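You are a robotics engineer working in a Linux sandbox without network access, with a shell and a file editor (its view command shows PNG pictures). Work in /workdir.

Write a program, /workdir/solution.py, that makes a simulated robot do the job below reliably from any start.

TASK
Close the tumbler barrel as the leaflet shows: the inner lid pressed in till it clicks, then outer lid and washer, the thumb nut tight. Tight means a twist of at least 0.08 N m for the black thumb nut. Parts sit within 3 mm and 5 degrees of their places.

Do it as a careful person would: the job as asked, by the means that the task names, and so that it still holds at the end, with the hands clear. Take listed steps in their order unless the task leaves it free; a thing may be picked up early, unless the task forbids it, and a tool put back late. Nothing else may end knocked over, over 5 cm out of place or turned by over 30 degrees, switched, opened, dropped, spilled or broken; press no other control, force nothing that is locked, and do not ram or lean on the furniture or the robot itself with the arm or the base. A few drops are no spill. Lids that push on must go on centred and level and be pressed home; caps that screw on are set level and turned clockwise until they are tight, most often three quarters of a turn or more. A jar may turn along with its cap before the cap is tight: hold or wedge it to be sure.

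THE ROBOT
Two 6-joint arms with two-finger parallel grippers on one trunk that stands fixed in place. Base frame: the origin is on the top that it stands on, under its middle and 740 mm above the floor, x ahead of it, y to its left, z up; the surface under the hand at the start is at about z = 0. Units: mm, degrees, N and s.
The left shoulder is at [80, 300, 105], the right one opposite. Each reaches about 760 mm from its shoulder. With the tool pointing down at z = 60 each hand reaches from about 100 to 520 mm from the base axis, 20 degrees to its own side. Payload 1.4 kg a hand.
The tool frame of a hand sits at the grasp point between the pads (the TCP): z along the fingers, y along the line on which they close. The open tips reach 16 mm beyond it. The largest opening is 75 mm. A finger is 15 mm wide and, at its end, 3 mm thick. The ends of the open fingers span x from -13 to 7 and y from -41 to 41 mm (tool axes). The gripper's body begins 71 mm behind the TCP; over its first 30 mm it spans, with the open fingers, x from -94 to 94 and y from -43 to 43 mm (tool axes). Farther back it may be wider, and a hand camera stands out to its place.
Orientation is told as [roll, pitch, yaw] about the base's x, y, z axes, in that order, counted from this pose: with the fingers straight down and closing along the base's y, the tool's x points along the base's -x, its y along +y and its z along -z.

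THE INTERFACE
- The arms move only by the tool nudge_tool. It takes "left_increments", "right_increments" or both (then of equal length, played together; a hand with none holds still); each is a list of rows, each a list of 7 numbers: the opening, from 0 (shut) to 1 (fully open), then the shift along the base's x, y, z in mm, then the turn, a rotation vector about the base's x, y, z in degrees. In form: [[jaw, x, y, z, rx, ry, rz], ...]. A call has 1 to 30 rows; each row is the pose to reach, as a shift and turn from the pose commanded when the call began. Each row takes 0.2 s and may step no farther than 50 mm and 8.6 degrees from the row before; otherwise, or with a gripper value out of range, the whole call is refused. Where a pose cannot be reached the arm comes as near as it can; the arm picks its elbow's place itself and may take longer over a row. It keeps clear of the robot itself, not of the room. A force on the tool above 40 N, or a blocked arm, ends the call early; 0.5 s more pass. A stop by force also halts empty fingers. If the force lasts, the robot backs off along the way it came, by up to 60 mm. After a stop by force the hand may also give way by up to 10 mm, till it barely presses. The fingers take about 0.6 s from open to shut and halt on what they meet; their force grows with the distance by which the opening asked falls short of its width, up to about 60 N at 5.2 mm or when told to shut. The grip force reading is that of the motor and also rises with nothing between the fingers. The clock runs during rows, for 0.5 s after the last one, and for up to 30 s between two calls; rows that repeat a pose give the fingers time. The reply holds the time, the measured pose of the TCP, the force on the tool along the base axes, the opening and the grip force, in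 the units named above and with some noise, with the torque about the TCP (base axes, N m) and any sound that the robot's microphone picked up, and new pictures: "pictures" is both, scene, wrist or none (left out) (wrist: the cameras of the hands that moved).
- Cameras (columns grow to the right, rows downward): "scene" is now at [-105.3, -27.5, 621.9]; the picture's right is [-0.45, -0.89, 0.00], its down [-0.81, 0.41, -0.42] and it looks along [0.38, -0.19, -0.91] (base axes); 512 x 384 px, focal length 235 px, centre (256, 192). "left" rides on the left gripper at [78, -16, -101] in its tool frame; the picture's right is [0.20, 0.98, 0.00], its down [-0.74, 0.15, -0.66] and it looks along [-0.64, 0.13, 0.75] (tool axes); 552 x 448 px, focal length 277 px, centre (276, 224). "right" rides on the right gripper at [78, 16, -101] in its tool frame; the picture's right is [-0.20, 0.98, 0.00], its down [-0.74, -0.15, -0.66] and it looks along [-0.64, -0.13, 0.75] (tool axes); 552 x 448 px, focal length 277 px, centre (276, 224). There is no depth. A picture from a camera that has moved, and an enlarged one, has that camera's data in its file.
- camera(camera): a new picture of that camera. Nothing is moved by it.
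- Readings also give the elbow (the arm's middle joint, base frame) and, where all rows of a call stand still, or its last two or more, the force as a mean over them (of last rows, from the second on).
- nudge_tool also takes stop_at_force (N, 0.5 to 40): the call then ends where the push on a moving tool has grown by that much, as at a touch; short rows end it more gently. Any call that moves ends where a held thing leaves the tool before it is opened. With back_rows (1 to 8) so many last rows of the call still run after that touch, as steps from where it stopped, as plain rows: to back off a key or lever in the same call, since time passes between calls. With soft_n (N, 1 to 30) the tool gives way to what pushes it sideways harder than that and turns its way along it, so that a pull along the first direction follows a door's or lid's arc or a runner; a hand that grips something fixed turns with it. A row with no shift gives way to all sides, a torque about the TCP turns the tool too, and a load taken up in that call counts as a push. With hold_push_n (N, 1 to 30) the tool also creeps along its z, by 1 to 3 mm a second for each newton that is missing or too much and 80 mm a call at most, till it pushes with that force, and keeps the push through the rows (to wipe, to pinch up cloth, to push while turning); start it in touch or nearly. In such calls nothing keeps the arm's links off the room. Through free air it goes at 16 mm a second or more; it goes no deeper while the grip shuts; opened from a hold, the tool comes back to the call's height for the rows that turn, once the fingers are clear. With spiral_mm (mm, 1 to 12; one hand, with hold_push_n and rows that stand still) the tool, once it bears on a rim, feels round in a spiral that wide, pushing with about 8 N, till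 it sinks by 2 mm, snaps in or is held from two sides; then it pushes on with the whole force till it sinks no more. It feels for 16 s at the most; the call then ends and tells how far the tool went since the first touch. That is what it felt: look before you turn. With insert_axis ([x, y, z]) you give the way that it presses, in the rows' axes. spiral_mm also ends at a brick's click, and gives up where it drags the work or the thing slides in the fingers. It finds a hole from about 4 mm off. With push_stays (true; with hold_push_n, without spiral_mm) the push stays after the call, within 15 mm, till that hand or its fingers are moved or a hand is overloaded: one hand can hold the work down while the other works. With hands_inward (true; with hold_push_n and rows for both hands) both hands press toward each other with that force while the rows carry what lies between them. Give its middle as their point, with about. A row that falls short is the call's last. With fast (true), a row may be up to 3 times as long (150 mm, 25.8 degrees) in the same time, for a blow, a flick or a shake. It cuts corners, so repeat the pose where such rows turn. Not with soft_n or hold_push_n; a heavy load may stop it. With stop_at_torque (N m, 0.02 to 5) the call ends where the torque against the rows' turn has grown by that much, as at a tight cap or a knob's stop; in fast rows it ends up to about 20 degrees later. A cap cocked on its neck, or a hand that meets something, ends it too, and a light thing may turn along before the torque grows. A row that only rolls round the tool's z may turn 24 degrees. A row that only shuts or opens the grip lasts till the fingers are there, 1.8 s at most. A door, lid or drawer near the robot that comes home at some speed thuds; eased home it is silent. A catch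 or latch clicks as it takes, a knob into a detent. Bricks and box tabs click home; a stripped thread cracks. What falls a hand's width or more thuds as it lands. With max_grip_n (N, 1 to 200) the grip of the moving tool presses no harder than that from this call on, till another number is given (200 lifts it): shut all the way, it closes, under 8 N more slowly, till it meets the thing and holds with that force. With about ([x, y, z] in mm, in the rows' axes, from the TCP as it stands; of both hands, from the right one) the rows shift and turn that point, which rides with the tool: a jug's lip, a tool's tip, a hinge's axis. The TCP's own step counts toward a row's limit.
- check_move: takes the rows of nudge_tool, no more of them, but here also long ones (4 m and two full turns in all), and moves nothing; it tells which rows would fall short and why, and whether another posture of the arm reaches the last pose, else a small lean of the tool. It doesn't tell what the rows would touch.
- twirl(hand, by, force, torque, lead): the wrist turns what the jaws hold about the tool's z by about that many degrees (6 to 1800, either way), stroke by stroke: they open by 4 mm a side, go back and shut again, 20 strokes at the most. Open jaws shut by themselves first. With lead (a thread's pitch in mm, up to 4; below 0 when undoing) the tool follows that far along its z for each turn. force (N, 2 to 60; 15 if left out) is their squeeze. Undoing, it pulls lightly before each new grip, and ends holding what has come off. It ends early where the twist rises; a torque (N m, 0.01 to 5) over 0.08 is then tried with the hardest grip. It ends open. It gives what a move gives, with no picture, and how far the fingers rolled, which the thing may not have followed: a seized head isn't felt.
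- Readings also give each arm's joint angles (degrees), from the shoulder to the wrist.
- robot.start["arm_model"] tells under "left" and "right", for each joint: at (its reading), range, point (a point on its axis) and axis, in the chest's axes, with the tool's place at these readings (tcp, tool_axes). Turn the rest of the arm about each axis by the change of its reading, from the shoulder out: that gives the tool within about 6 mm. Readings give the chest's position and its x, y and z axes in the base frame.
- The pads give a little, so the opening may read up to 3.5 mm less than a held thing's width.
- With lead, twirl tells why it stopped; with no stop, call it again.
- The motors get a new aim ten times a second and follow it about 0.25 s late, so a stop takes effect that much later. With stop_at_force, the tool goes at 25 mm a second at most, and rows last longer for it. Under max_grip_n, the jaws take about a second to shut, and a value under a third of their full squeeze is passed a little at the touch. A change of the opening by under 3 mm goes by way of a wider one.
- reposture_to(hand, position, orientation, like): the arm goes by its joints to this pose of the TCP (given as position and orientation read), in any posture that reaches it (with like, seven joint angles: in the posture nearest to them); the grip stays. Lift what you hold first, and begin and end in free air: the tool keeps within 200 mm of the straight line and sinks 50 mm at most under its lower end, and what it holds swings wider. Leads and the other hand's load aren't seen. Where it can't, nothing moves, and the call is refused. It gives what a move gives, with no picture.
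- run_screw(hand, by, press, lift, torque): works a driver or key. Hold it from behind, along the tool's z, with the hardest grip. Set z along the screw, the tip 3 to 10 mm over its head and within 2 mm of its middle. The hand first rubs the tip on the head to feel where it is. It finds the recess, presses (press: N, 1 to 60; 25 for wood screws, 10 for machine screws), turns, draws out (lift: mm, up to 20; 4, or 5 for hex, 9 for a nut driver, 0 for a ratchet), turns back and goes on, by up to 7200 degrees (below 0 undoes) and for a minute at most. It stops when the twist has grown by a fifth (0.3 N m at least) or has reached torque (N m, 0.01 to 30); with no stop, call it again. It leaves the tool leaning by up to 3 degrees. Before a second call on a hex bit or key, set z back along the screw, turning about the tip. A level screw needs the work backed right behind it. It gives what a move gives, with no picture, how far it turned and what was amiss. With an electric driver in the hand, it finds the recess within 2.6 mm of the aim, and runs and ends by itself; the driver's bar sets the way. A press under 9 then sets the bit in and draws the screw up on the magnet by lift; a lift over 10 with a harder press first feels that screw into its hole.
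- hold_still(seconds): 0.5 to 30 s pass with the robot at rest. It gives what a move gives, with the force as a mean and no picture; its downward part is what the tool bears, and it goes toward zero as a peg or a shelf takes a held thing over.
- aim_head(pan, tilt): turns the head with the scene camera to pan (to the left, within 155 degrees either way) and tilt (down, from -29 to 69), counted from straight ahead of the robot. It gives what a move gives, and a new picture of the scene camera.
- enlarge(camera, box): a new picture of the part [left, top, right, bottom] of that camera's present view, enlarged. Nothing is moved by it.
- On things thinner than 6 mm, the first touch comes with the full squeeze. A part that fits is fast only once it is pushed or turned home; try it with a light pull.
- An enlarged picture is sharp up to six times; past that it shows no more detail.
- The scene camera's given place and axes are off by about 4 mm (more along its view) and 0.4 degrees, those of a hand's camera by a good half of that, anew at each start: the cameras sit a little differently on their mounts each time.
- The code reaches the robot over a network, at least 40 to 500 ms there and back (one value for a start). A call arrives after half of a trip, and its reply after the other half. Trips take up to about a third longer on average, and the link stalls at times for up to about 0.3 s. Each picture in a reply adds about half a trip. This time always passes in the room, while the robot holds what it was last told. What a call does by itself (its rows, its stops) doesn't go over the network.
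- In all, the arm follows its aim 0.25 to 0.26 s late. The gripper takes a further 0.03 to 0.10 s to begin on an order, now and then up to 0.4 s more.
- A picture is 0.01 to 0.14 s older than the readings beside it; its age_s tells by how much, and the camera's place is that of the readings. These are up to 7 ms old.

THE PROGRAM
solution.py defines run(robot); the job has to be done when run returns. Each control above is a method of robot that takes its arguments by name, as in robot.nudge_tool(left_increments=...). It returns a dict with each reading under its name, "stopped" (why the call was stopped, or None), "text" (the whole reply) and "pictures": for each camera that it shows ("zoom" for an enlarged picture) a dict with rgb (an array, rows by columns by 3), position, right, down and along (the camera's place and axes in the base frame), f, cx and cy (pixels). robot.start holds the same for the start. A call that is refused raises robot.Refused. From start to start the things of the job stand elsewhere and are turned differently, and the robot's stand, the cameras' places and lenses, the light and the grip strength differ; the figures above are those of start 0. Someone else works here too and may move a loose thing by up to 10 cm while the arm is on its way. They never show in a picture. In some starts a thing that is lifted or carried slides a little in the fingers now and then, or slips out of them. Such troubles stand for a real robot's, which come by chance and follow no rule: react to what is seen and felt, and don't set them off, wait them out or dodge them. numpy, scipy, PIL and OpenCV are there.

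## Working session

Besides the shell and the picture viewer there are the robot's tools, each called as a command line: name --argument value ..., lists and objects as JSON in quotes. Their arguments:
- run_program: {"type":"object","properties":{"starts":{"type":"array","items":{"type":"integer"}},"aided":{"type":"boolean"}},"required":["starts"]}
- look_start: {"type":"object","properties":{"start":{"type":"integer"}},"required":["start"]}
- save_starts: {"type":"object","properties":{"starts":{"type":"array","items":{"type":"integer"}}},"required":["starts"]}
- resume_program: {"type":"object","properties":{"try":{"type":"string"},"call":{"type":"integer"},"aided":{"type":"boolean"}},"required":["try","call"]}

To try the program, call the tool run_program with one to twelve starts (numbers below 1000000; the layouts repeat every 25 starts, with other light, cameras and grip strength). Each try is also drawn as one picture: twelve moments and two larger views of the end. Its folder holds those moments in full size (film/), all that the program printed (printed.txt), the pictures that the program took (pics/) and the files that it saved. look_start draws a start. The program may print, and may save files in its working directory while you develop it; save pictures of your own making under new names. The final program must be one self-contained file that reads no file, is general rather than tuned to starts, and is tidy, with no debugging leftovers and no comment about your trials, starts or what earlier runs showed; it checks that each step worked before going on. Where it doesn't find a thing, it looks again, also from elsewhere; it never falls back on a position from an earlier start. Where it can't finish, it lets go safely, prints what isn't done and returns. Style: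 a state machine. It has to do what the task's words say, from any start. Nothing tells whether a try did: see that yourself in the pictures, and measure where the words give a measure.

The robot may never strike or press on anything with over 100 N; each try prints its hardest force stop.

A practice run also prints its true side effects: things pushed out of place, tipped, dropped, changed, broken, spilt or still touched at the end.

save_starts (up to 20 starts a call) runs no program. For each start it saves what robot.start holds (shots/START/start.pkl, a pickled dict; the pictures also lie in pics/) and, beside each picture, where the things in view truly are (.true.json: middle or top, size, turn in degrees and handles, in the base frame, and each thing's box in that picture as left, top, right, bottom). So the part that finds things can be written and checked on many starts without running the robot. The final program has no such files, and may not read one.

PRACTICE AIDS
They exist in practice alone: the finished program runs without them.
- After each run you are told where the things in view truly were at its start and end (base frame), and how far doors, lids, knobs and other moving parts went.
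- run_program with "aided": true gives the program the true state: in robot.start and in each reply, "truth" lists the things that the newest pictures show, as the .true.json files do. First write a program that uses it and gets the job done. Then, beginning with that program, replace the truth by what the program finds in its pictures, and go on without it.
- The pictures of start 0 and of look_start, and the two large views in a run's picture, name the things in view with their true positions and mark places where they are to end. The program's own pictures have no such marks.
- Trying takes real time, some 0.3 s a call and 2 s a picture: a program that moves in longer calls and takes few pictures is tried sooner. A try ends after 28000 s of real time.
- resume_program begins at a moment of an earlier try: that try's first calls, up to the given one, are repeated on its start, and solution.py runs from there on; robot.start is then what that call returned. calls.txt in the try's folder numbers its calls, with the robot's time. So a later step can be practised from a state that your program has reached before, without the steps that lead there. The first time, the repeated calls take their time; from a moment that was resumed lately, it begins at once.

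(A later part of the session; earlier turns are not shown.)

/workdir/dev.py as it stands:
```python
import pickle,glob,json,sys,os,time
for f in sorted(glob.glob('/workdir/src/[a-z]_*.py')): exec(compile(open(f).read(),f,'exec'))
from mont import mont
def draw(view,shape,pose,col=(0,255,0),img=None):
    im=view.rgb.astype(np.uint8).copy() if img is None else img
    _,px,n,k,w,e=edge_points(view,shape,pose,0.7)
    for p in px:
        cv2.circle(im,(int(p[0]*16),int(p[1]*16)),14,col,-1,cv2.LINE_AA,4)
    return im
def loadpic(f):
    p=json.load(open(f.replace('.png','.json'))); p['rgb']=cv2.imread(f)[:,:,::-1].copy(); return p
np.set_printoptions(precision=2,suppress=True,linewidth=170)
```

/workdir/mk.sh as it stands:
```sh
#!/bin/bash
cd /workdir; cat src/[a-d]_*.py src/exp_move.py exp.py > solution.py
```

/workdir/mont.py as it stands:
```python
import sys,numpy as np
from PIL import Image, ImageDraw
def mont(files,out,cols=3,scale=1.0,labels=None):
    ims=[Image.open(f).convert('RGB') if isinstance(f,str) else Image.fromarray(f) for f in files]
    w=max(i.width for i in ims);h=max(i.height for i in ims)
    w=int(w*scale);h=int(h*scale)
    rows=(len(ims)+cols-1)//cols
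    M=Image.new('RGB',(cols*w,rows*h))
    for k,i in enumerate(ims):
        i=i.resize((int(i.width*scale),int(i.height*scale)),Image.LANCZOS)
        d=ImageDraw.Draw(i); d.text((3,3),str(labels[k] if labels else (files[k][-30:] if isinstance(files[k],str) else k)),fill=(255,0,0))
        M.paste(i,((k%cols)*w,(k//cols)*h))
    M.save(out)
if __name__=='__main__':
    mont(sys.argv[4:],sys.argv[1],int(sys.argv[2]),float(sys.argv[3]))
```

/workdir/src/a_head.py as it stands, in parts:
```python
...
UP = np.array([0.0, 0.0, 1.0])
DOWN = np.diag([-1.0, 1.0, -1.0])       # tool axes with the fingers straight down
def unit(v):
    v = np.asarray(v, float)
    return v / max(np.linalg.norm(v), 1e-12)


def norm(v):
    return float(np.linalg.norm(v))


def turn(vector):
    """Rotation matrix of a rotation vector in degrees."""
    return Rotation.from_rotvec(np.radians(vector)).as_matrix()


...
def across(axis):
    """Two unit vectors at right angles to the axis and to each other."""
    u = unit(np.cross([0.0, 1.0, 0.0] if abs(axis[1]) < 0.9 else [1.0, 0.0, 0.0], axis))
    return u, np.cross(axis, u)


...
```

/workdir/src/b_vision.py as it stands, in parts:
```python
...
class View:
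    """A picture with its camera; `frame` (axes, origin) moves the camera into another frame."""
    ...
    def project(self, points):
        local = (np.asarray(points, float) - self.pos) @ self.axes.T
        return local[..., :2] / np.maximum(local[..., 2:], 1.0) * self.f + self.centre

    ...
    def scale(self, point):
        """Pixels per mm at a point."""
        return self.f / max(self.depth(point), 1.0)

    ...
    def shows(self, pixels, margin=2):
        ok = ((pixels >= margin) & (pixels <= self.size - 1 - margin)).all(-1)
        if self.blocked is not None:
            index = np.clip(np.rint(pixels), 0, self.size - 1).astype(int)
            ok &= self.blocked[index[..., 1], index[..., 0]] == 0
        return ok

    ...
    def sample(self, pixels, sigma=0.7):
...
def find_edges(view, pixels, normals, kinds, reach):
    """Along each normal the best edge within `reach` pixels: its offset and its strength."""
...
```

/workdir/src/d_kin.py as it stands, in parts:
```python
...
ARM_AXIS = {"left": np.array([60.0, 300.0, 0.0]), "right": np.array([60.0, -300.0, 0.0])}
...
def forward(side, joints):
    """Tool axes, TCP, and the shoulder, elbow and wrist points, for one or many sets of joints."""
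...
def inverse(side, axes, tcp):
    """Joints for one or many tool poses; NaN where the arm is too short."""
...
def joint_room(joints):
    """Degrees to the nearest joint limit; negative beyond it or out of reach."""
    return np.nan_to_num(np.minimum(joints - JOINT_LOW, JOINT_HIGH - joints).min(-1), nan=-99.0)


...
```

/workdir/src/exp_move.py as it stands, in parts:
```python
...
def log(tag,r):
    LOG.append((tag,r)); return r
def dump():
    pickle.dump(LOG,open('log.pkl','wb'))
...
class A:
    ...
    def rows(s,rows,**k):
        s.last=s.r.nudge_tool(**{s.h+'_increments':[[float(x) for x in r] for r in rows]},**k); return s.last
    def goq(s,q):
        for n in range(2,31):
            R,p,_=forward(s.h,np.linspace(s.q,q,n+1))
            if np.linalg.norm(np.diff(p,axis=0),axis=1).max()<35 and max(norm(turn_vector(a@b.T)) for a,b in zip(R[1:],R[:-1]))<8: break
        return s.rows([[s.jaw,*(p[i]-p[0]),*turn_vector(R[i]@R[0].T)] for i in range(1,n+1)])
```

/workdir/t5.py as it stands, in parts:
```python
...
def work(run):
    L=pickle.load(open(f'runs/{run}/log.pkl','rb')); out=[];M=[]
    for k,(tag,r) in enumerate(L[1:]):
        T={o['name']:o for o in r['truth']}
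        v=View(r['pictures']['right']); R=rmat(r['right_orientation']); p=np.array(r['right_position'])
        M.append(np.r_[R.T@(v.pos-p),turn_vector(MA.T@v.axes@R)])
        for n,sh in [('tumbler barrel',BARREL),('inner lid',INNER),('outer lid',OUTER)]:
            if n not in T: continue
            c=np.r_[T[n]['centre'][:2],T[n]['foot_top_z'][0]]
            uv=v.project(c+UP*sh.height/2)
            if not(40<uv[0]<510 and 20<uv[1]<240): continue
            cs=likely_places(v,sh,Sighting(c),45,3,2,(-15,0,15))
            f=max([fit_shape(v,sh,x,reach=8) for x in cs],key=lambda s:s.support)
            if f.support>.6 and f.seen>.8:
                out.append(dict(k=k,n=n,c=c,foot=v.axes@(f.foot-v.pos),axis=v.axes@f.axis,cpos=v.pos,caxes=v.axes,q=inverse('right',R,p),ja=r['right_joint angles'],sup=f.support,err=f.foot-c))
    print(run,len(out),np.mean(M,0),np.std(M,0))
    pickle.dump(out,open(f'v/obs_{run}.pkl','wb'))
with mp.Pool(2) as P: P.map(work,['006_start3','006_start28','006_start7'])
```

```bash
cd /workdir; cat > t6.py <<'E'
exec(open('dev.py').read())
from scipy.optimize import least_squares
MA=Rotation.from_matrix(np.array([[-.203,.9792,0],[-.7386,-.1531,-.6566],[-.6429,-.1332,.7543]])).as_matrix(); MP=np.array([78.25,16.2,-100.05])
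H={'tumbler barrel':70,'inner lid':6,'outer lid':8}
def rmat(o): return Rotation.from_euler('xyz',o,degrees=True).as_matrix()@DOWN
for run in ['006_start3','006_start28','006_start7']:
    O=pickle.load(open(f'v/obs_{run}.pkl','rb'))
    L=pickle.load(open(f'runs/{run}/log.pkl','rb')); Q=np.array([inverse('right',rmat(r['right_orientation']),np.array(r['right_position'])) for t,r in L])
    sg=np.array([np.clip((Q[o['k']+1]-Q[o['k']])/1.5,-1,1) for o in O])
    R=np.array([o['caxes'].T@MA for o in O]); p=np.array([o['cpos'] for o in O])-R@MP
    q=inverse('right',R,p); h=np.array([H[o['n']] for o in O])[:,None]
    c=np.array([o['c'] for o in O])+UP*h; ax=np.array([o['axis'] for o in O]); ft=np.array([o['foot'] for o in O])+ax*h
    keys=sorted(set(map(tuple,c))); idx=np.array([keys.index(tuple(x)) for x in c]); ty=np.array([list(H).index(o['n']) for o in O])
    _,_,(s_,e_,w_)=forward('right',q); rad=lambda X:np.hypot(*(X-ARM_AXIS['right'])[:,:2].T)
    def model(parts):
        sizes={'off':6,'mount':6,'base':3,'obj':3*len(keys),'sag':4,'lash':6,'scale':3,'gain':6}
        def res(x,show=False):
            X={};i=0
            for n in sizes:
                if n in parts: X[n]=x[i:i+sizes[n]]; i+=sizes[n]
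                else: X[n]=np.zeros(sizes[n])
            qq=q+X['off']+X['lash']*sg+X['gain']*(q-[30,5,100,78,0,0])/57.3
            qq[:,1]+=X['sag'][0]*(rad(w_)-280)/200; qq[:,3]+=X['sag'][1]*(q[:,1:4].sum(1)-180)/57; qq[:,4]+=X['sag'][2]*q[:,4]/57;qq[:,2]+=X['sag'][3]*(q[:,1:4].sum(1)-180)/57
            Rt,pt,_=forward('right',qq); pt=pt+X['base']
            Ct=turn(X['mount'][3:])@MA.T
            P=pt+np.einsum('nij,nj->ni',Rt,MP+X['mount'][:3]+(ft*(1+X['scale'][ty,None]/100))@Ct.T); A=np.einsum('nij,nj->ni',Rt,ax@Ct.T)
            e=P-c-X['obj'].reshape(-1,3)[idx]; a=np.degrees(A[:,:2])
            if show:
                print(parts[4:],'rms',np.sqrt((e**2).mean(0)),np.sqrt((a**2).mean(0)),'med',np.median(abs(e),0),np.median(abs(a),0))
                R0,p0,_=forward('right',Q[0]+X['off']); print('      home err',p0+X['base']-forward('right',Q[0])[1])
                return X,e,np.einsum('nji,nj->ni',Rt,A-UP)[:,:2]*57.3
            rob=lambda r:np.sign(r)*np.sqrt(2*(np.sqrt(1+r*r)-1))
            return np.r_[rob(e.ravel()*2),rob(a.ravel()*2),X['off']/5,X['mount'][:3]/2,X['mount'][3:]/.25,X['obj']/.4,X['base']/30,X['sag']/3,X['lash'],X['scale'],X['gain']/2]
        s=least_squares(res,np.zeros(sum(sizes[n] for n in parts)))
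        return res(s.x,True)
    print(run)
    b=['off','mount','obj','base']
    for parts in [b,b+['scale'],b+['scale','sag'],b+['scale','sag','lash'],b+['scale','lash','gain']]:
        X,e,a=model(parts)
        print('     ',{n:X[n].round(2).tolist() for n in parts if n!='obj'})
    for t in range(3): print(list(H)[t],'tilt bias',a[ty==t].mean(0),a[ty==t].std(0),'pos',e[ty==t].std(0))
E
python3 t6.py
```

```text
006_start3
[] rms [0.68 0.59 0.84] [0.56 0.67] med [0.44 0.37 0.55] [0.27 0.48]
      home err [ 0.29  2.58 -5.9 ]
      {'off': [0.56, -1.0, 1.35, 4.91, -0.92, 1.85], 'mount': [0.28, 2.09, -3.05, -0.27, -0.16, -0.07], 'base': [26.09, 3.77, -11.67]}
['scale'] rms [0.61 0.5  0.76] [0.56 0.68] med [0.41 0.37 0.43] [0.28 0.47]
      home err [ 0.52  1.76 -5.71]
      {'off': [0.51, -0.84, 1.27, 4.77, -0.89, 1.95], 'mount': [0.58, 2.19, -3.27, -0.25, -0.1, -0.08], 'base': [25.36, 3.21, -10.76], 'scale': [0.15, 1.02, -0.17]}
['scale', 'sag'] rms [0.51 0.46 0.69] [0.54 0.67] med [0.28 0.3  0.39] [0.27 0.45]
      home err [ 0.5   1.94 -3.6 ]
      {'off': [0.5, -0.95, 1.46, 4.63, -0.91, 1.94], 'mount': [0.34, 2.18, -1.22, -0.27, -0.09, -0.08], 'base': [25.56, 3.45, -8.44], 'scale': [0.05, 0.86, -0.29], 'sag': [0.67, -1.58, 0.05, -0.04]}
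['scale', 'sag', 'lash'] rms [0.5  0.43 0.65] [0.54 0.67] med [0.25 0.27 0.36] [0.26 0.45]
      home err [ 0.47  1.64 -3.81]
      {'off': [0.47, -0.89, 1.48, 4.55, -0.88, 1.98], 'mount': [0.27, 2.3, -1.13, -0.23, -0.1, -0.08], 'base': [25.29, 3.28, -8.18], 'scale': [-0.08, 0.76, -0.36], 'sag': [0.78, -1.34, 0.36, -0.26], 'lash': [-0.05, -0.05, -0.04, -0.03, -0.06, -0.0]}
['scale', 'lash', 'gain'] rms [0.49 0.41 0.66] [0.54 0.69] med [0.26 0.25 0.37] [0.28 0.47]
      home err [ 0.04  1.43 -5.09]
      {'off': [0.5, -0.73, -0.28, 6.18, -0.86, 1.98], 'mount': [0.19, 2.32, -1.63, -0.21, -0.14, -0.08], 'base': [24.79, 2.86, -16.23], 'scale': [-0.25, 0.62, -0.5], 'lash': [-0.03, -0.04, -0.03, -0.02, -0.07, -0.02], 'gain': [-0.23, 0.38, -0.3, -1.52, 0.45, 0.02]}
tumbler barrel tilt bias [-0.53 -0.13] [0.5  0.64] pos [0.58 0.53 0.36]
inner lid tilt bias [ 0.43 -0.28] [0.5  0.44] pos [0.45 0.29 0.88]
outer lid tilt bias [ 0.07 -0.03] [0.33 0.75] pos [0.46 0.43 0.4 ]
006_start28
[] rms [0.88 0.91 0.88] [0.76 0.94] med [0.58 0.56 0.5 ] [0.46 0.56]
      home err [ 1.17  2.56 -5.18]
      {'off': [0.62, -1.05, 1.77, 4.55, -0.83, 1.81], 'mount': [-2.11, -0.1, -3.93, -0.17, -0.32, -0.01], 'base': [27.12, 3.13, -9.44]}
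['scale'] rms [0.61 0.59 0.8 ] [0.76 0.92] med [0.45 0.38 0.47] [0.4  0.53]
      home err [ 1.36  1.57 -5.37]
      {'off': [0.53, -0.87, 1.91, 4.14, -0.85, 1.91], 'mount': [-1.79, 0.1, -4.99, -0.16, -0.19, -0.02], 'base': [26.08, 2.76, -7.79], 'scale': [-0.35, 1.66, 0.17]}
['scale', 'sag'] rms [0.5  0.55 0.72] [0.74 0.91] med [0.32 0.27 0.55] [0.41 0.5 ]
      home err [ 1.37  1.88 -1.58]
      {'off': [0.55, -1.01, 2.17, 3.94, -0.89, 1.91], 'mount': [-2.27, 0.08, -1.35, -0.19, -0.14, -0.02], 'base': [26.34, 3.06, -3.61], 'scale': [-0.49, 1.47, 0.02], 'sag': [0.78, -1.86, -0.36, -0.21]}
['scale', 'sag', 'lash'] rms [0.46 0.52 0.71] [0.74 0.91] med [0.23 0.33 0.47] [0.43 0.48]
      home err [ 1.28  1.73 -1.83]
      {'off': [0.53, -0.97, 1.83, 4.25, -0.86, 1.91], 'mount': [-2.35, 0.14, -1.26, -0.15, -0.15, -0.02], 'base': [26.19, 2.92, -5.14], 'scale': [-0.6, 1.32, -0.04], 'sag': [0.6, -1.59, -0.0, -0.24], 'lash': [-0.02, 0.01, -0.02, -0.05, -0.07, 0.0]}
['scale', 'lash', 'gain'] rms [0.43 0.5  0.73] [0.74 0.92] med [0.22 0.31 0.5 ] [0.4  0.56]
      home err [ 0.75  1.49 -3.1 ]
      {'off': [0.56, -0.8, -0.34, 6.24, -0.84, 1.91], 'mount': [-2.35, 0.2, -1.77, -0.11, -0.19, -0.02], 'base': [25.57, 2.49, -14.81], 'scale': [-0.77, 1.18, -0.15], 'lash': [0.01, 0.01, -0.01, -0.04, -0.07, -0.01], 'gain': [-0.27, 0.14, -0.3, -1.75, 0.11, -0.04]}
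tumbler barrel tilt bias [-1.03  0.04] [1.04 1.01] pos [0.58 0.67 0.52]
inner lid tilt bias [ 0.31 -0.28] [0.64 0.56] pos [0.41 0.39 0.84]
outer lid tilt bias [0.35 0.26] [0.32 0.63] pos [0.34 0.47 0.62]
006_start7
[] rms [1.18 0.86 0.92] [0.8 0.9] med [0.59 0.46 0.66] [0.34 0.5 ]
      home err [-0.25  1.34 -3.39]
      {'off': [0.27, -0.93, 0.63, 3.84, 1.04, -3.75], 'mount': [1.77, 2.76, -6.3, 0.18, -0.07, -0.07], 'base': [18.29, -5.96, -10.34]}
['scale'] rms [1.05 0.48 0.82] [0.84 0.89] med [0.35 0.27 0.54] [0.33 0.54]
      home err [-0.22  0.63 -3.66]
      {'off': [-0.03, -0.76, 0.6, 3.58, 1.17, -3.82], 'mount': [2.34, 2.86, -7.26, 0.18, 0.02, -0.08], 'base': [17.02, -5.4, -9.53], 'scale': [-0.87, 1.47, 0.46]}
['scale', 'sag'] rms [1.   0.46 0.82] [0.82 0.9 ] med [0.28 0.23 0.52] [0.27 0.5 ]
      home err [0.24 0.53 1.67]
      {'off': [-0.01, -0.64, 1.1, 2.99, 1.13, -3.84], 'mount': [2.37, 2.86, -1.91, 0.16, 0.04, -0.08], 'base': [16.95, -5.55, -1.26], 'scale': [-0.8, 1.55, 0.54], 'sag': [-0.11, -2.25, -0.99, 0.46]}
['scale', 'sag', 'lash'] rms [0.98 0.45 0.81] [0.83 0.91] med [0.3  0.23 0.59] [0.26 0.5 ]
      home err [-0.18  1.11  1.64]
      {'off': [-0.09, -0.8, 0.97, 3.31, 1.11, -3.8], 'mount': [2.25, 2.88, -2.06, 0.15, 0.03, -0.08], 'base': [17.41, -4.4, -2.94], 'scale': [-0.97, 1.53, 0.47], 'sag': [0.0, -1.99, -0.69, 0.47], 'lash': [0.12, -0.0, 0.06, -0.03, -0.05, 0.05]}
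['scale', 'lash', 'gain'] rms [0.91 0.43 0.77] [0.84 0.89] med [0.25 0.26 0.54] [0.25 0.48]
      home err [-0.11  0.74  0.95]
      {'off': [-0.02, -0.66, -1.04, 5.12, 1.17, -3.89], 'mount': [1.74, 2.76, -1.62, 0.16, 0.02, -0.07], 'base': [17.24, -5.4, -11.5], 'scale': [-1.28, 1.07, -0.02], 'lash': [0.11, 0.03, 0.08, -0.01, -0.05, 0.02], 'gain': [-0.23, -0.69, -0.66, -2.11, -0.77, 0.05]}
tumbler barrel tilt bias [-1.63 -1.2 ] [0.73 0.88] pos [1.87 0.47 0.89]
inner lid tilt bias [ 0.09 -0.1 ] [0.54 0.27] pos [0.36 0.47 0.82]
outer lid tilt bias [0.42 0.23] [0.38 0.45] pos [0.33 0.37 0.62]
```

```bash
cd /workdir; cat >> src/exp_move.py <<'E'
    def go(s,p,R):
        for i in range(2): s.goq(inverse(s.h,R,np.array(p,float)))
def zoom(robot,cam,v,X,rad):
    u,w=v.project(X); h=rad*v.scale(X); W,H=v.size; k=h*W/H
    return robot.enlarge(camera=cam,box=[int(max(0,u-k)),int(max(0,w-h)),int(min(W,u+k)),int(min(H,w+h))])
E
cat > exp.py <<'E'
def run(robot):
    a=A(robot,'right'); sc=View(robot.start['pictures']['scene'])
    for i in range(4):
        r=robot.hold_still(seconds=0.5); print(r['right_position'],r['right_orientation'])
    for i in range(3):
        r=log('tip',robot.enlarge(camera='right',box=[170,130,390,230])); print(r['pictures']['zoom']['position'],r['pictures']['zoom']['along'],r['pictures']['zoom']['rgb'].shape,list(r))
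    R=turn([0,35,0])@turn([0,0,0])@DOWN
    a.go([330,-370,110],DOWN)
    a.go([345,-390,65],turn([0,-28,0])@DOWN)
    r=log('n',robot.camera(camera='right')); v=View(r['pictures']['right'])
    log('nz',zoom(robot,'right',v,np.array([437,-424,7.]),30))
    a.go([330,-340,140],DOWN)
    for w in [0.5,0.0]:
        a.jaw=w; a.rows([[w,0,0,0,0,0,0]]*3)
        log('tip',robot.enlarge(camera='right',box=[170,130,390,230])); print(a.last['right_grip_width'])
    p=np.array([300,-250,250.]); best=None
    y=unit(sc.pos-p)
    for s in (1,-1):
        for t in range(0,360,10):
            u,w=across(y); z=u*np.cos(np.radians(t))+w*np.sin(np.radians(t)); R=np.c_[np.cross(s*y,z),s*y,z]
            q=inverse('right',R,p)
            if best is None or joint_room(q)-abs(q[4])*.3>best[0]: best=(joint_room(q)-abs(q[4])*.3,q)
    print(best)
    a.goq(best[1]); a.goq(best[1])
    log('side',a.last)
    log('side',zoom(robot,'scene',sc,a.p,55))
    log('side',zoom(robot,'scene',sc,a.p-a.R[:,2]*60,130))
    dump()
E
./mk.sh
```

```text
(no output)
```

run_program --starts '[3]'

```text
start 3: the program ran to its end; ended at 19 s after 23 calls; force stops 0; side effects: none; picture: runs/007_start3/film.png
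truly, at the start (base frame, mm): tumbler barrel middle [126.0, -47.0, 40.0], turned -113.0 degrees; outer lid middle [297.0, -297.0, 19.0], turned -64.0 degrees; brass washer middle [227.0, -254.0, 18.0], turned 123.0 degrees; inner lid middle [284.0, -166.0, 31.0], turned 135.0 degrees; black thumb nut middle [432.0, -414.0, 7.0], turned -79.0 degrees; lid board middle [300.0, -266.0, 9.0], turned -57.0 degrees; tumbler barrel leaflet middle [386.0, 11.0, 133.0], turned -51.0 degrees; purple display cloth middle [769.0, -435.0, 16.0], its own corners [[742.0, -444.0, 1.0], [823.0, -519.0, 1.0], [773.0, -512.0, 3.0], [800.0, -359.0, 1.0]], 31% lying open; yellow dusting cloth middle [654.0, -635.0, 21.0], its own corners [[682.0, -577.0, 1.0], [717.0, -674.0, 1.0], [644.0, -680.0, 1.0], [579.0, -561.0, 1.0]], 22% lying open
truly, at the end (base frame, mm): tumbler barrel middle [126.0, -47.0, 40.0], turned -113.0 degrees; outer lid middle [297.0, -297.0, 19.0], turned -64.0 degrees; brass washer middle [227.0, -254.0, 18.0], turned 123.0 degrees; inner lid middle [284.0, -166.0, 31.0], turned 135.0 degrees; black thumb nut middle [432.0, -414.0, 7.0], turned -79.0 degrees; lid board middle [300.0, -266.0, 9.0], turned -57.0 degrees; tumbler barrel leaflet middle [386.0, 11.0, 133.0], turned -51.0 degrees
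[398.8, -296.6, 121.3] [0.3, 0.8, -0.1]
[398.8, -296.6, 121.3] [0.3, 0.8, -0.1]
[398.8, -296.6, 121.3] [0.3, 0.8, -0.1]
[398.8, -296.6, 121.3] [0.3, 0.8, -0.1]
[ 321.9 -280.9  222.4] [ 0.6333 -0.1315 -0.7627] (448, 552, 3) ['stopped', 'text', '2.51 times; it has an f, cx and cy of its own', 'pictures']
[ 321.9 -280.9  222.4] [ 0.6333 -0.1315 -0.7627] (448, 552, 3) ['stopped', 'text', '2.51 times; it has an f, cx and cy of its own', 'pictures']
[ 321.9 -280.9  222.4] [ 0.6333 -0.1315 -0.7627] (448, 552, 3) ['stopped', 'text', '2.51 times; it has an f, cx and cy of its own', 'pictures']
38.1
0.0
(np.float64(-42.314326668700716), array([-30.63888917,  -1.46998662, 112.03541804, 111.56519975,
        59.16375641, -87.91127911]))
```

```bash
cd /workdir; d=$(ls -d runs/* | tail -1); python3 mont.py v/a.png 3 1.1 $(ls $d/pics/*zoom.png | tail -6)
```

```text
(no output)
```

View /workdir/v/a.png

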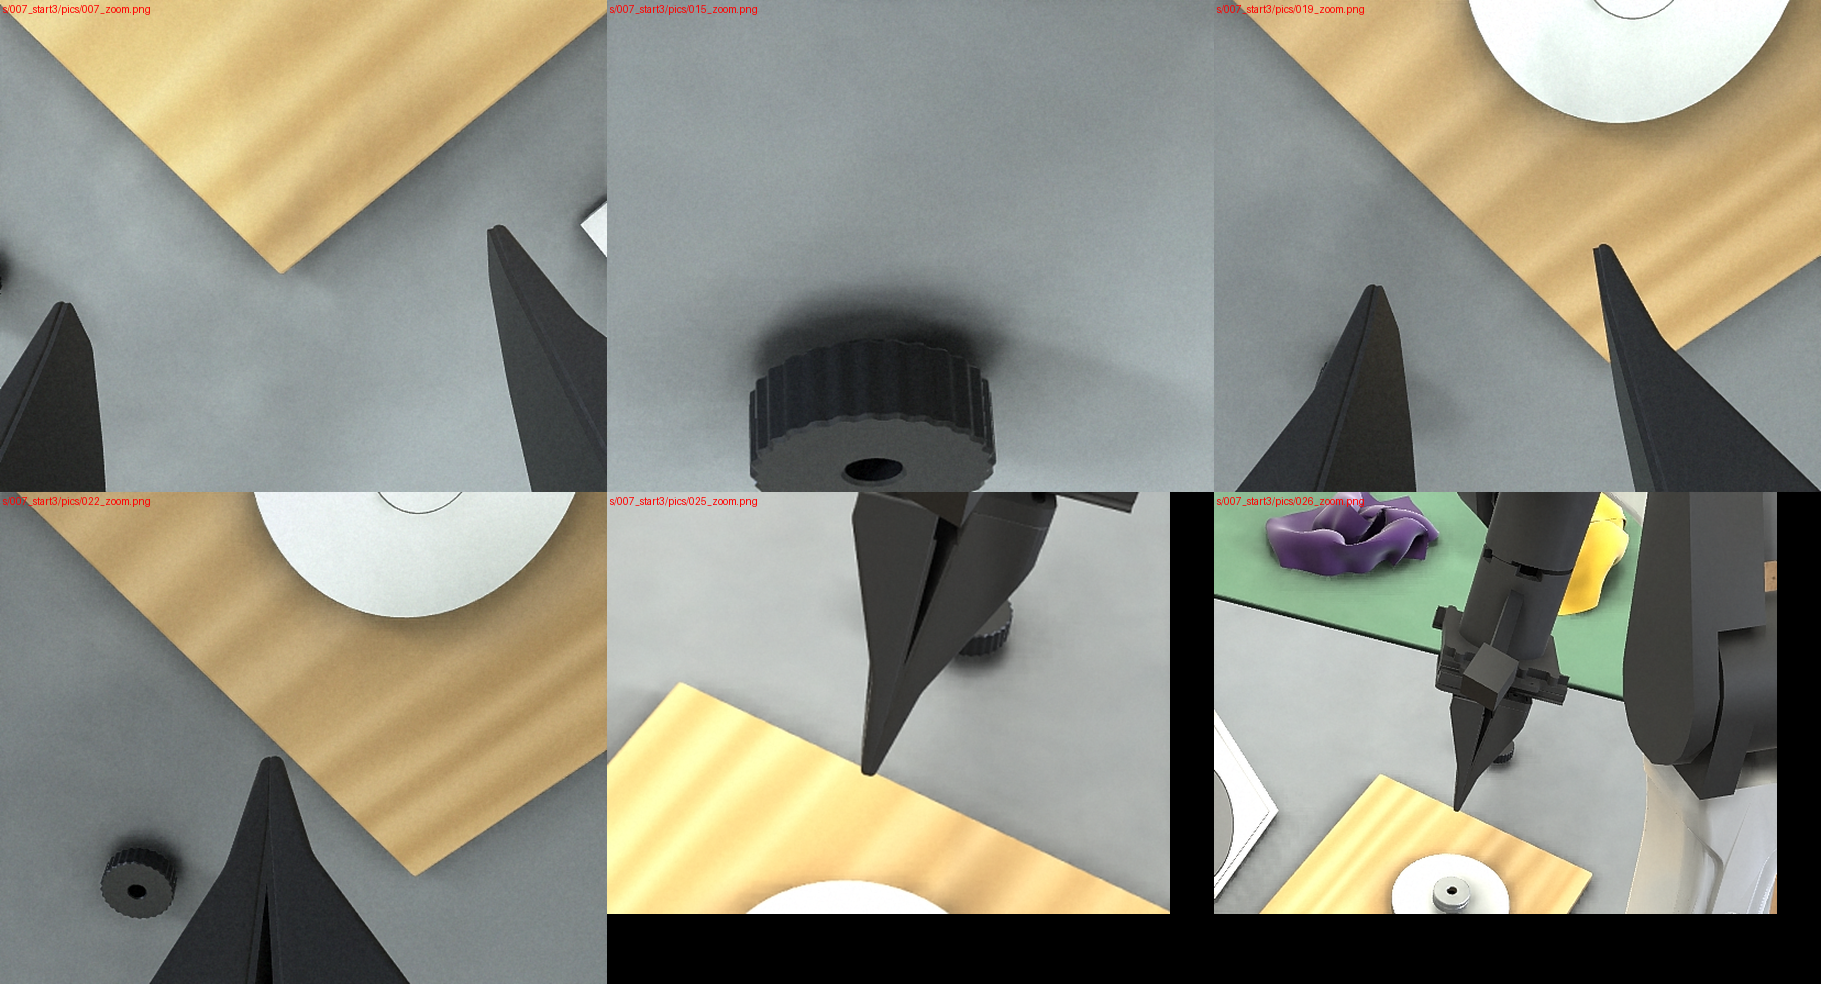

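```bash
cd /workdir; cat > t7.py <<'E'
exec(open('dev.py').read())
def rmat(o): return Rotation.from_euler('xyz',o,degrees=True).as_matrix()@DOWN
MA=Rotation.from_matrix(np.array([[-.203,.9792,0],[-.7386,-.1531,-.6566],[-.6429,-.1332,.7543]])).as_matrix(); MP=np.array([78.25,16.2,-100.05])
L=pickle.load(open('runs/007_start3/log.pkl','rb'))
v=View(L[0][1]['pictures']['zoom']); v.pos=MP+[.3,2.2,-1.3]; v.axes=MA@turn([-.27,-.09,-.08]).T
ims=[]
for y in (-37.5,37.5):
    xs=np.arange(-40,25,.125); zs=np.arange(-45,25,.125)
    X,Z=np.meshgrid(xs,zs); im=v.sample(v.project(np.stack([X,X*0+y,Z],-1)),0.5); im=(255*np.clip(im/160,0,1)**.8).astype(np.uint8).copy()
    for x in range(-40,25,10): cv2.line(im,(int((x+40)*8),0),(int((x+40)*8),999),(0,255,255) if x else (255,0,0),1)
    for z in range(-40,25,10): cv2.line(im,(0,int((z+45)*8)),(999,int((z+45)*8)),(0,255,255) if z else (255,0,0),1)
    ims.append(im)
ims.append(cv2.resize((255*np.clip(v.rgb[255:335,20:100]/160,0,1)).astype(np.uint8),None,fx=7,fy=7,interpolation=cv2.INTER_CUBIC))
mont(ims,'v/a.png',3,1)
E
python3 t7.py
```

```text
(no output)
```

View /workdir/v/a.png

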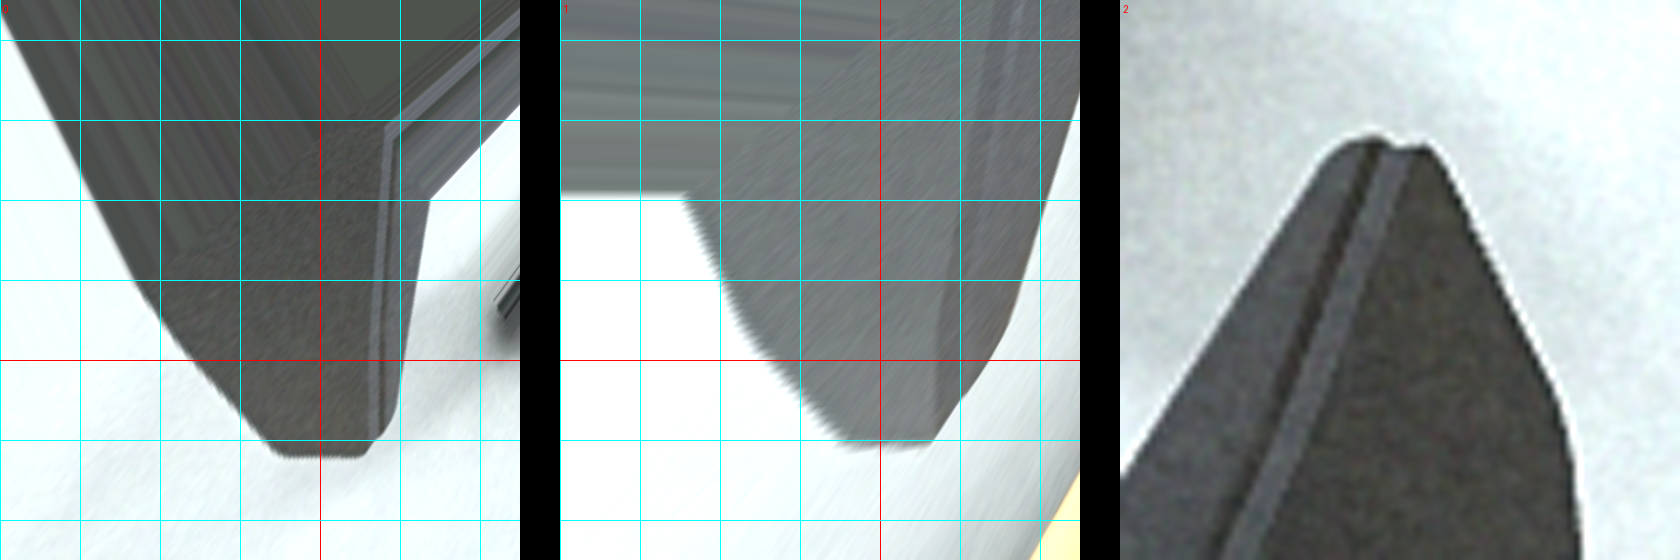

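```bash
cd /workdir; cat > t8.py <<'E'
exec(open('dev.py').read())
MA={'right':Rotation.from_matrix(np.array([[-.203,.9792,0],[-.7386,-.1531,-.6566],[-.6429,-.1332,.7543]])).as_matrix()}
MA['left']=MA['right']*np.array([[-1,1,-1],[1,-1,1],[1,-1,1]])
MP={'right':np.array([78.25,16.2,-100.05]),'left':np.array([78.25,-16.2,-100.05])}
V=[]
for i in range(40):
    s=pickle.load(open(f'shots/{i}/start.pkl','rb'))
    for h in MA:
        v=View(s['pictures'][h]); v.axes=MA[h]; V.append((v,h,s[h+'_grip_width'],len(V)))
L=pickle.load(open('runs/007_start3/log.pkl','rb'))
for k,w in [(0,75),(5,38.1)]:
    v=View(L[k][1]['pictures']['zoom']); v.axes=MA['right']; V.append((v,'right',w,7))
th=np.array([-16.5,-7,-31,-22.5,12,9,3.])
def segs(th):
    return [((th[0],0,-1),(th[1],0,10),(-1,-1,1)),((th[2],0,-25),(th[3],0,-8),(-1,-1,0)),((-4,0,th[4]),(4,0,th[4]),(0,0,1)),((6.5,th[5],-15),(6.5,th[6],8),(0,1,0))]
def pts(th,w):
    P=[];T=[];O=[]
    for s in (1,-1):
        for a,b,o in segs(th):
            a=np.array(a,float);b=np.array(b,float);t=np.linspace(0,1,10)[:,None]
            P.append((a+(b-a)*t+[0,w/2,0])*[1,s,1]);T.append(np.tile(unit(b-a)*[1,s,1],(10,1)));O.append(np.tile(np.array(o)*[1,s,1],(10,1)))
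    return map(np.concatenate,(P,T,O))
M=np.zeros((80,3))
for it,span in enumerate([6,5,4,3,2,1.5,1,1,1,1]):
    J=[];R=[];W=[]
    for v,h,w,i in V:
        v.pos=MP[h]+M[i]; P,T,O=pts(th,w); px=v.project(P); al=v.project(P+.1*T)-px; n=al[:,::-1]*[1,-1]; n/=np.linalg.norm(n,axis=1)[:,None]
        n*=np.sign((n*(v.project(P+.1*O)-px)).sum(1))[:,None]; sc=v.scale(P[0])
        off,st=find_edges(v,px,n,np.array(['dark']*len(P)),span*sc)
        j=np.zeros((len(P),7+240))
        for k in range(7):
            P2,_,_=pts(th+np.eye(7)[k]*.01,w); j[:,k]=((v.project(P2)-px)*n).sum(1)*100
        for k in range(3): j[:,7+3*i+k]=-((v.project(P+np.eye(3)[k]*.01)-px)*n).sum(1)*100
        J.append(j/sc);R.append(off/sc);W.append(np.clip(st/.2,0,1)*v.shows(px)*(10 if v.f>300 else 1))
    J,R,W=map(np.concatenate,(J,R,W)); x=np.zeros(247); Pr=np.r_[np.zeros(7)+(1e3 if it<2 else 1e-4),np.ones(240)*0.01]
    for c in (1,.5,.3,.2):
        w=W/(1+((R-J@x)/(c*span))**2)**2
        x=np.linalg.solve((J.T*w)@J+np.diag(Pr),(J.T*w)@R-np.r_[np.zeros(7),0.01*M.ravel()])
    th+=x[:7]; M+=x[7:].reshape(-1,3)
print(th,np.median(abs(R)),M[::2].mean(0),M[1::2].mean(0),M.std(0)); print(M[6:8],M[56:58],M[14:16]); print(np.abs(M).max(0),np.median(M,0))
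r=R[:6400].reshape(80,2,4,10); print(np.median(r[::2],(0,3)),np.median(r[1::2],(0,3)))
print(np.median(R[6400:].reshape(2,2,4,10),3))
E
python3 t8.py
```

```text
[-18.37  -8.83 -35.13 -22.89  14.89   7.94   3.56] 0.06879763994859939 [ 0.21 -0.1  -0.25] [0.1  0.33 0.25] [1.95 1.49 2.2 ]
[[0.19 2.56 2.41]
 [0.14 2.62 1.81]] [[-2.58  0.02  1.14]
 [ 0.96  0.11 -0.93]] [[ 3.04  2.35 -1.05]
 [-2.84 -0.78  3.41]]
[4.87 3.9  5.89] [0.14 0.15 0.18]
[[ 0.01 -0.57  0.05  0.01]
 [-0.03  0.05 -0.02 -0.  ]] [[ 0.    0.01  0.03  0.04]
 [-0.   -0.56 -0.   -0.13]]
[[[ 0.09 -0.24  0.06  0.08]
  [ 0.04 -0.39 -0.16 -0.1 ]]

 [[ 0.03 -0.41 -0.    0.25]
  [ 0.07 -0.05 -0.06 -0.04]]]
```

```bash
cd /workdir; cat > exp.py <<'E'
def run(robot):
    f=open('out.txt','w')
    def P(*a): print(*a,file=f); f.flush()
    a=A(robot,'right')
    def S(t): P(t,a.p,a.last['right_orientation'],a.last['right_ft_force'],a.last.get('right_mean force',''),a.last['t'],a.last['stopped'] or '')
    a.jaw=0
    a.go([330,-380,110],DOWN); S('go')
    for i in range(3): a.last=robot.hold_still(seconds=0.5); S('hold')
    for i in range(3): a.rows([[0,0,0,0,0,0,0]]); S('zero')
    a.rows([[0,0,0,-20,0,0,0]]); S('down')
    for i in range(3): a.last=robot.hold_still(seconds=0.5); S('hold')
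    a.rows([[0,0,0,-20,0,0,0]]*3); S('down3')
    for i in range(2): a.last=robot.hold_still(seconds=0.5); S('hold')
    t=np.array([330,-380,40.])
    for i in range(8):
        a.rows([[0,*(t-a.p)*(1 if i<2 else .7),0,0,0]]*2); S('servo')
    for i in range(14):
        a.rows([[0,*((t-a.p)[:2]*.7),-3,0,0,0]]*2); S('press')
    a.rows([[0,0,0,30,0,0,0]]*2); S('up')
    a.rows([[0,0,0,-3*i,0,0,0] for i in range(1,12)],stop_at_force=6); S('touch'); P(a.last['text'][:200].replace('\n','|'))
    a.rows([[0,0,0,0,0,0,0]]*8,hold_push_n=8); S('push8'); P(a.last['text'][:200].replace('\n','|'))
    a.rows([[0,0,0,0,0,0,0]]*2); S('zero')
    a.rows([[0,0,0,10,0,0,0]]*2); S('up10')
    a.rows([[0,0,0,40,0,0,0]]*2); S('up40')
E
./mk.sh
```

```text
(no output)
```

run_program --starts '[4]'

```text
start 4: the program ran to its end; ended at 46 s after 43 calls; force stops 0; side effects: none; picture: runs/008_start4/film.png
truly, at the start (base frame, mm): tumbler barrel middle [175.0, 212.0, 40.0], turned 153.0 degrees; outer lid middle [234.0, -195.0, 19.0], turned -74.0 degrees; brass washer middle [117.0, -52.0, 18.0], turned 99.0 degrees; inner lid middle [242.0, -51.0, 31.0], turned -43.0 degrees; black thumb nut middle [281.0, 93.0, 7.0], turned -145.0 degrees; purple display cloth middle [386.0, -501.0, 16.0], its own corners [[361.0, -488.0, 1.0], [365.0, -599.0, 1.0], [334.0, -558.0, 3.0], [462.0, -469.0, 1.0]], 31% lying open; tumbler barrel leaflet middle [436.0, 63.0, 133.0], turned -89.0 degrees; lid board middle [179.0, -93.0, 9.0], turned -81.0 degrees; yellow dusting cloth middle [163.0, -562.0, 21.0], its own corners [[224.0, -541.0, 1.0], [181.0, -633.0, 1.0], [125.0, -586.0, 1.0], [163.0, -456.0, 1.0]], 22% lying open
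truly, at the end (base frame, mm): tumbler barrel middle [175.0, 212.0, 40.0], turned 153.0 degrees; outer lid middle [234.0, -195.0, 19.0], turned -74.0 degrees; brass washer middle [117.0, -52.0, 18.0], turned 99.0 degrees; inner lid middle [242.0, -51.0, 31.0], turned -43.0 degrees; black thumb nut middle [281.0, 93.0, 7.0], turned -145.0 degrees; purple display cloth middle [386.0, -501.0, 16.0], its own corners [[361.0, -488.0, 1.0], [365.0, -599.0, 1.0], [334.0, -558.0, 3.0], [462.0, -469.0, 1.0]], 31% lying open; yellow dusting cloth middle [163.0, -562.0, 21.0], its own corners [[224.0, -541.0, 1.0], [181.0, -633.0, 1.0], [125.0, -586.0, 1.0], [163.0, -456.0, 1.0]], 22% lying open; tumbler barrel leaflet middle [436.0, 63.0, 133.0], turned -89.0 degrees; lid board middle [179.0, -93.0, 9.0], turned -81.0 degrees
```

```bash
cd /workdir; d=$(ls -d runs/* | tail -1); cat $d/out.txt
```

```text
go [ 329.  -380.8  109.4] [0.1, 0.2, 0.2] [-0.8, 0.4, -0.8]  2.4 
hold [ 329.1 -380.8  109.4] [0.0, 0.2, 0.2] [1.0, -0.8, 0.3] [1.0, 0.04, 0.1] 3.5 
hold [ 329.1 -380.8  109.4] [0.0, 0.2, 0.2] [1.1, -0.3, -0.3] [0.98, 0.51, -0.26] 4.6 
hold [ 329.1 -380.8  109.4] [0.0, 0.2, 0.2] [-0.1, -0.2, 0.3] [0.8, 0.4, 0.22] 5.7 
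zero [ 329.1 -380.8  109.4] [0.0, 0.2, 0.2] [0.3, -0.3, -1.0] [0.99, 0.19, 0.08] 6.5 
zero [ 329.1 -380.8  109.4] [0.0, 0.2, 0.2] [0.8, 0.4, -0.7] [0.94, 0.32, 0.08] 7.3 
zero [ 329.1 -380.9  109.4] [0.0, 0.2, 0.2] [1.2, 0.1, 0.3] [0.86, 0.17, -0.06] 8.1 
down [ 329.8 -381.5   92.3] [-0.1, -0.4, 0.2] [6.7, -0.5, 2.2]  8.9 
hold [ 329.5 -381.3   92.2] [-0.1, -0.3, 0.2] [-0.2, 0.4, 0.4] [1.15, 0.09, 0.79] 9.9 
hold [ 329.5 -381.3   92.1] [-0.1, -0.3, 0.2] [1.3, 0.1, 0.9] [0.84, 0.05, 0.83] 11.0 
hold [ 329.4 -381.3   92.1] [-0.1, -0.3, 0.2] [1.6, 0.9, 1.2] [0.96, 0.15, 0.78] 12.1 
down3 [ 330.9 -381.3   72.2] [-0.1, -0.3, 0.2] [0.7, -1.6, 0.4] [1.43, 0.11, 1.98] 13.3 
hold [ 330.8 -381.3   72.2] [-0.1, -0.3, 0.2] [0.6, 0.4, 0.5] [0.4, 0.17, 0.75] 14.4 
hold [ 330.8 -381.3   72.1] [-0.1, -0.3, 0.2] [-0.6, -0.3, 0.9] [0.22, -0.07, 0.97] 15.5 
servo [ 329.4 -380.4   40.6] [-0.1, -0.2, 0.4] [0.8, 0.5, 1.5]  16.5 
servo [ 329.5 -381.1   39.9] [-0.1, -0.3, 0.3] [-0.4, 0.6, 0.3]  17.5 
servo [ 329.3 -380.3   40.3] [-0.1, -0.2, 0.4] [0.0, -0.3, 1.1]  18.5 
servo [ 329.4 -379.8   40.3] [-0.1, -0.2, 0.4] [-0.1, 0.2, 0.4]  19.5 
servo [ 329.8 -379.9   39.9] [-0.1, -0.3, 0.4] [-0.2, -0.3, -0.1]  20.5 
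servo [ 329.8 -379.9   39.9] [-0.1, -0.3, 0.4] [-1.3, -0.5, 0.4]  21.5 
servo [ 329.6 -380.1   39.7] [-0.1, -0.2, 0.3] [-1.1, 0.0, -0.3]  22.5 
servo [ 329.8 -379.7   39.2] [0.0, -0.1, 0.3] [-1.9, 0.7, -0.5]  23.5 
press [ 331.7 -380.3   37.3] [-0.1, -0.4, 0.3] [-0.4, -0.6, 0.1]  24.5 
press [ 330.6 -380.5   34.1] [-0.1, -0.3, 0.2] [-0.4, -0.3, 0.8]  25.5 
press [ 329.4 -380.1   31.5] [0.0, -0.2, 0.2] [0.4, -0.6, 0.7]  26.5 
press [ 329.7 -379.5   28.5] [-0.1, -0.4, 0.3] [0.1, -0.5, 0.5]  27.5 
press [ 329.9 -379.6   25.8] [-0.1, -0.4, 0.3] [-0.3, 0.1, 0.7]  28.5 
press [ 330.3 -379.6   22.6] [-0.1, -0.4, 0.3] [-0.6, 0.0, 1.0]  29.5 
press [ 330.3 -379.8   19.5] [-0.1, -0.3, 0.3] [0.5, -0.5, -0.2]  30.5 
press [ 330.8 -380.2   16.2] [-0.1, -0.3, 0.2] [0.7, 1.2, 1.3]  31.5 
press [ 331.2 -380.    15.4] [-0.1, -0.4, 0.3] [1.9, -0.2, 2.7]  32.5 
press [ 331.1 -380.5   15.2] [-0.1, -0.4, 0.2] [4.6, -1.6, 6.1]  33.5 
press [ 330.9 -380.6   15.1] [-0.2, -0.8, 0.2] [3.0, -0.7, 7.3]  34.5 
press [ 330.9 -380.4   15. ] [-0.2, -0.9, 0.3] [4.6, -0.6, 10.2]  35.5 
press [ 331.  -379.9   14.6] [-0.2, -0.9, 0.3] [4.8, -1.8, 11.5]  36.5 
press [ 331.  -380.    14.5] [-0.2, -0.9, 0.3] [4.5, -1.6, 13.2]  37.5 
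up [ 320.8 -377.7   21.3] [0.2, 1.0, 0.3] [-2.4, 0.0, -4.4]  38.5 
touch [ 324.6 -378.9   16.5] [-0.1, -0.2, 0.3] [-1.6, 0.6, 0.4]  40.3 stopped in row 6 (right hand): the force on the tool changed by as much as was asked; the commanded pose now lies on the row's line, as far along as the tool got
t: 40.3|left_position: [306.2, 296.7, 127.3]|left_orientation: [-0.3, 0.7, 0.0]|left_ft_force: [-0.3, 0.0, -0.4]|left_ft_torque: [0.0, -0.02, 0.02]|left_grip_width: 74.9|left_gripper_force: 0.0|left_j
push8 [ 324.7 -378.5   15.1] [-0.1, -0.3, 0.3] [1.9, -0.5, 9.5] [1.87, -0.79, 8.2] 42.5 
t: 42.5|left_position: [306.2, 296.7, 127.3]|left_orientation: [-0.3, 0.7, 0.0]|left_ft_force: [0.3, -0.6, -0.8]|left_mean force: [0.03, -0.03, -0.11]|left_ft_torque: [0.0, 0.01, 0.01]|left_grip_width
zero [ 324.7 -378.5   15.1] [-0.1, -0.3, 0.3] [1.6, -0.6, 8.4] [1.92, -1.05, 9.01] 43.5 
up10 [ 324.7 -378.2   15.5] [-0.1, -0.3, 0.3] [0.5, -0.6, 1.3]  44.5 
up40 [ 323.1 -377.7   48.7] [0.0, -0.1, 0.3] [-0.2, 0.1, -1.4]  45.5 
```

```bash
cd /workdir; cat > t9.py <<'E'
exec(open('dev.py').read())
us=np.arange(-240,240,1.)+.5; vs=np.arange(340,-30,-1.)-.5
U,Vv=np.meshgrid(us,vs); A=[]
for i in range(40):
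    s=pickle.load(open(f'shots/{i}/start.pkl','rb')); v=View(s['pictures']['scene'])
    t=[o for o in json.load(open(f'shots/{i}/pics/000_scene.true.json'))['things'] if 'leaflet' in o['name']][0]
    R=turn([0,0,t['yaw']]); c=np.array(t['centre'])*[1,1,0]
    P=np.stack([U,-96.5+Vv*.5,Vv*.866],-1)@R.T+c
    im=v.sample(v.project(P),.3); A.append(im/np.percentile(im[50:330,40:440],80,axis=(0,1))*230)
M=np.median(A,0); np.save('v/leaf.npy',M)
mont([np.clip(M,0,255).astype(np.uint8)]+[np.clip(A[k],0,255).astype(np.uint8) for k in (4,19)],'v/a.png',3,1)
g=M.mean(-1); print(us[np.argsort(-abs(np.gradient(g[200:330].mean(0))))[:8]]); print(vs[np.argsort(-abs(np.gradient(g[:,60:420].mean(1))))[:12]])
E
python3 t9.py
```

```text
[ -64.5 -210.5 -209.5 -208.5  -63.5   15.5   14.5  -65.5]
[301.5   0.5  -0.5   1.5 300.5 292.5 291.5 302.5  -1.5 146.5 147.5   2.5]
```

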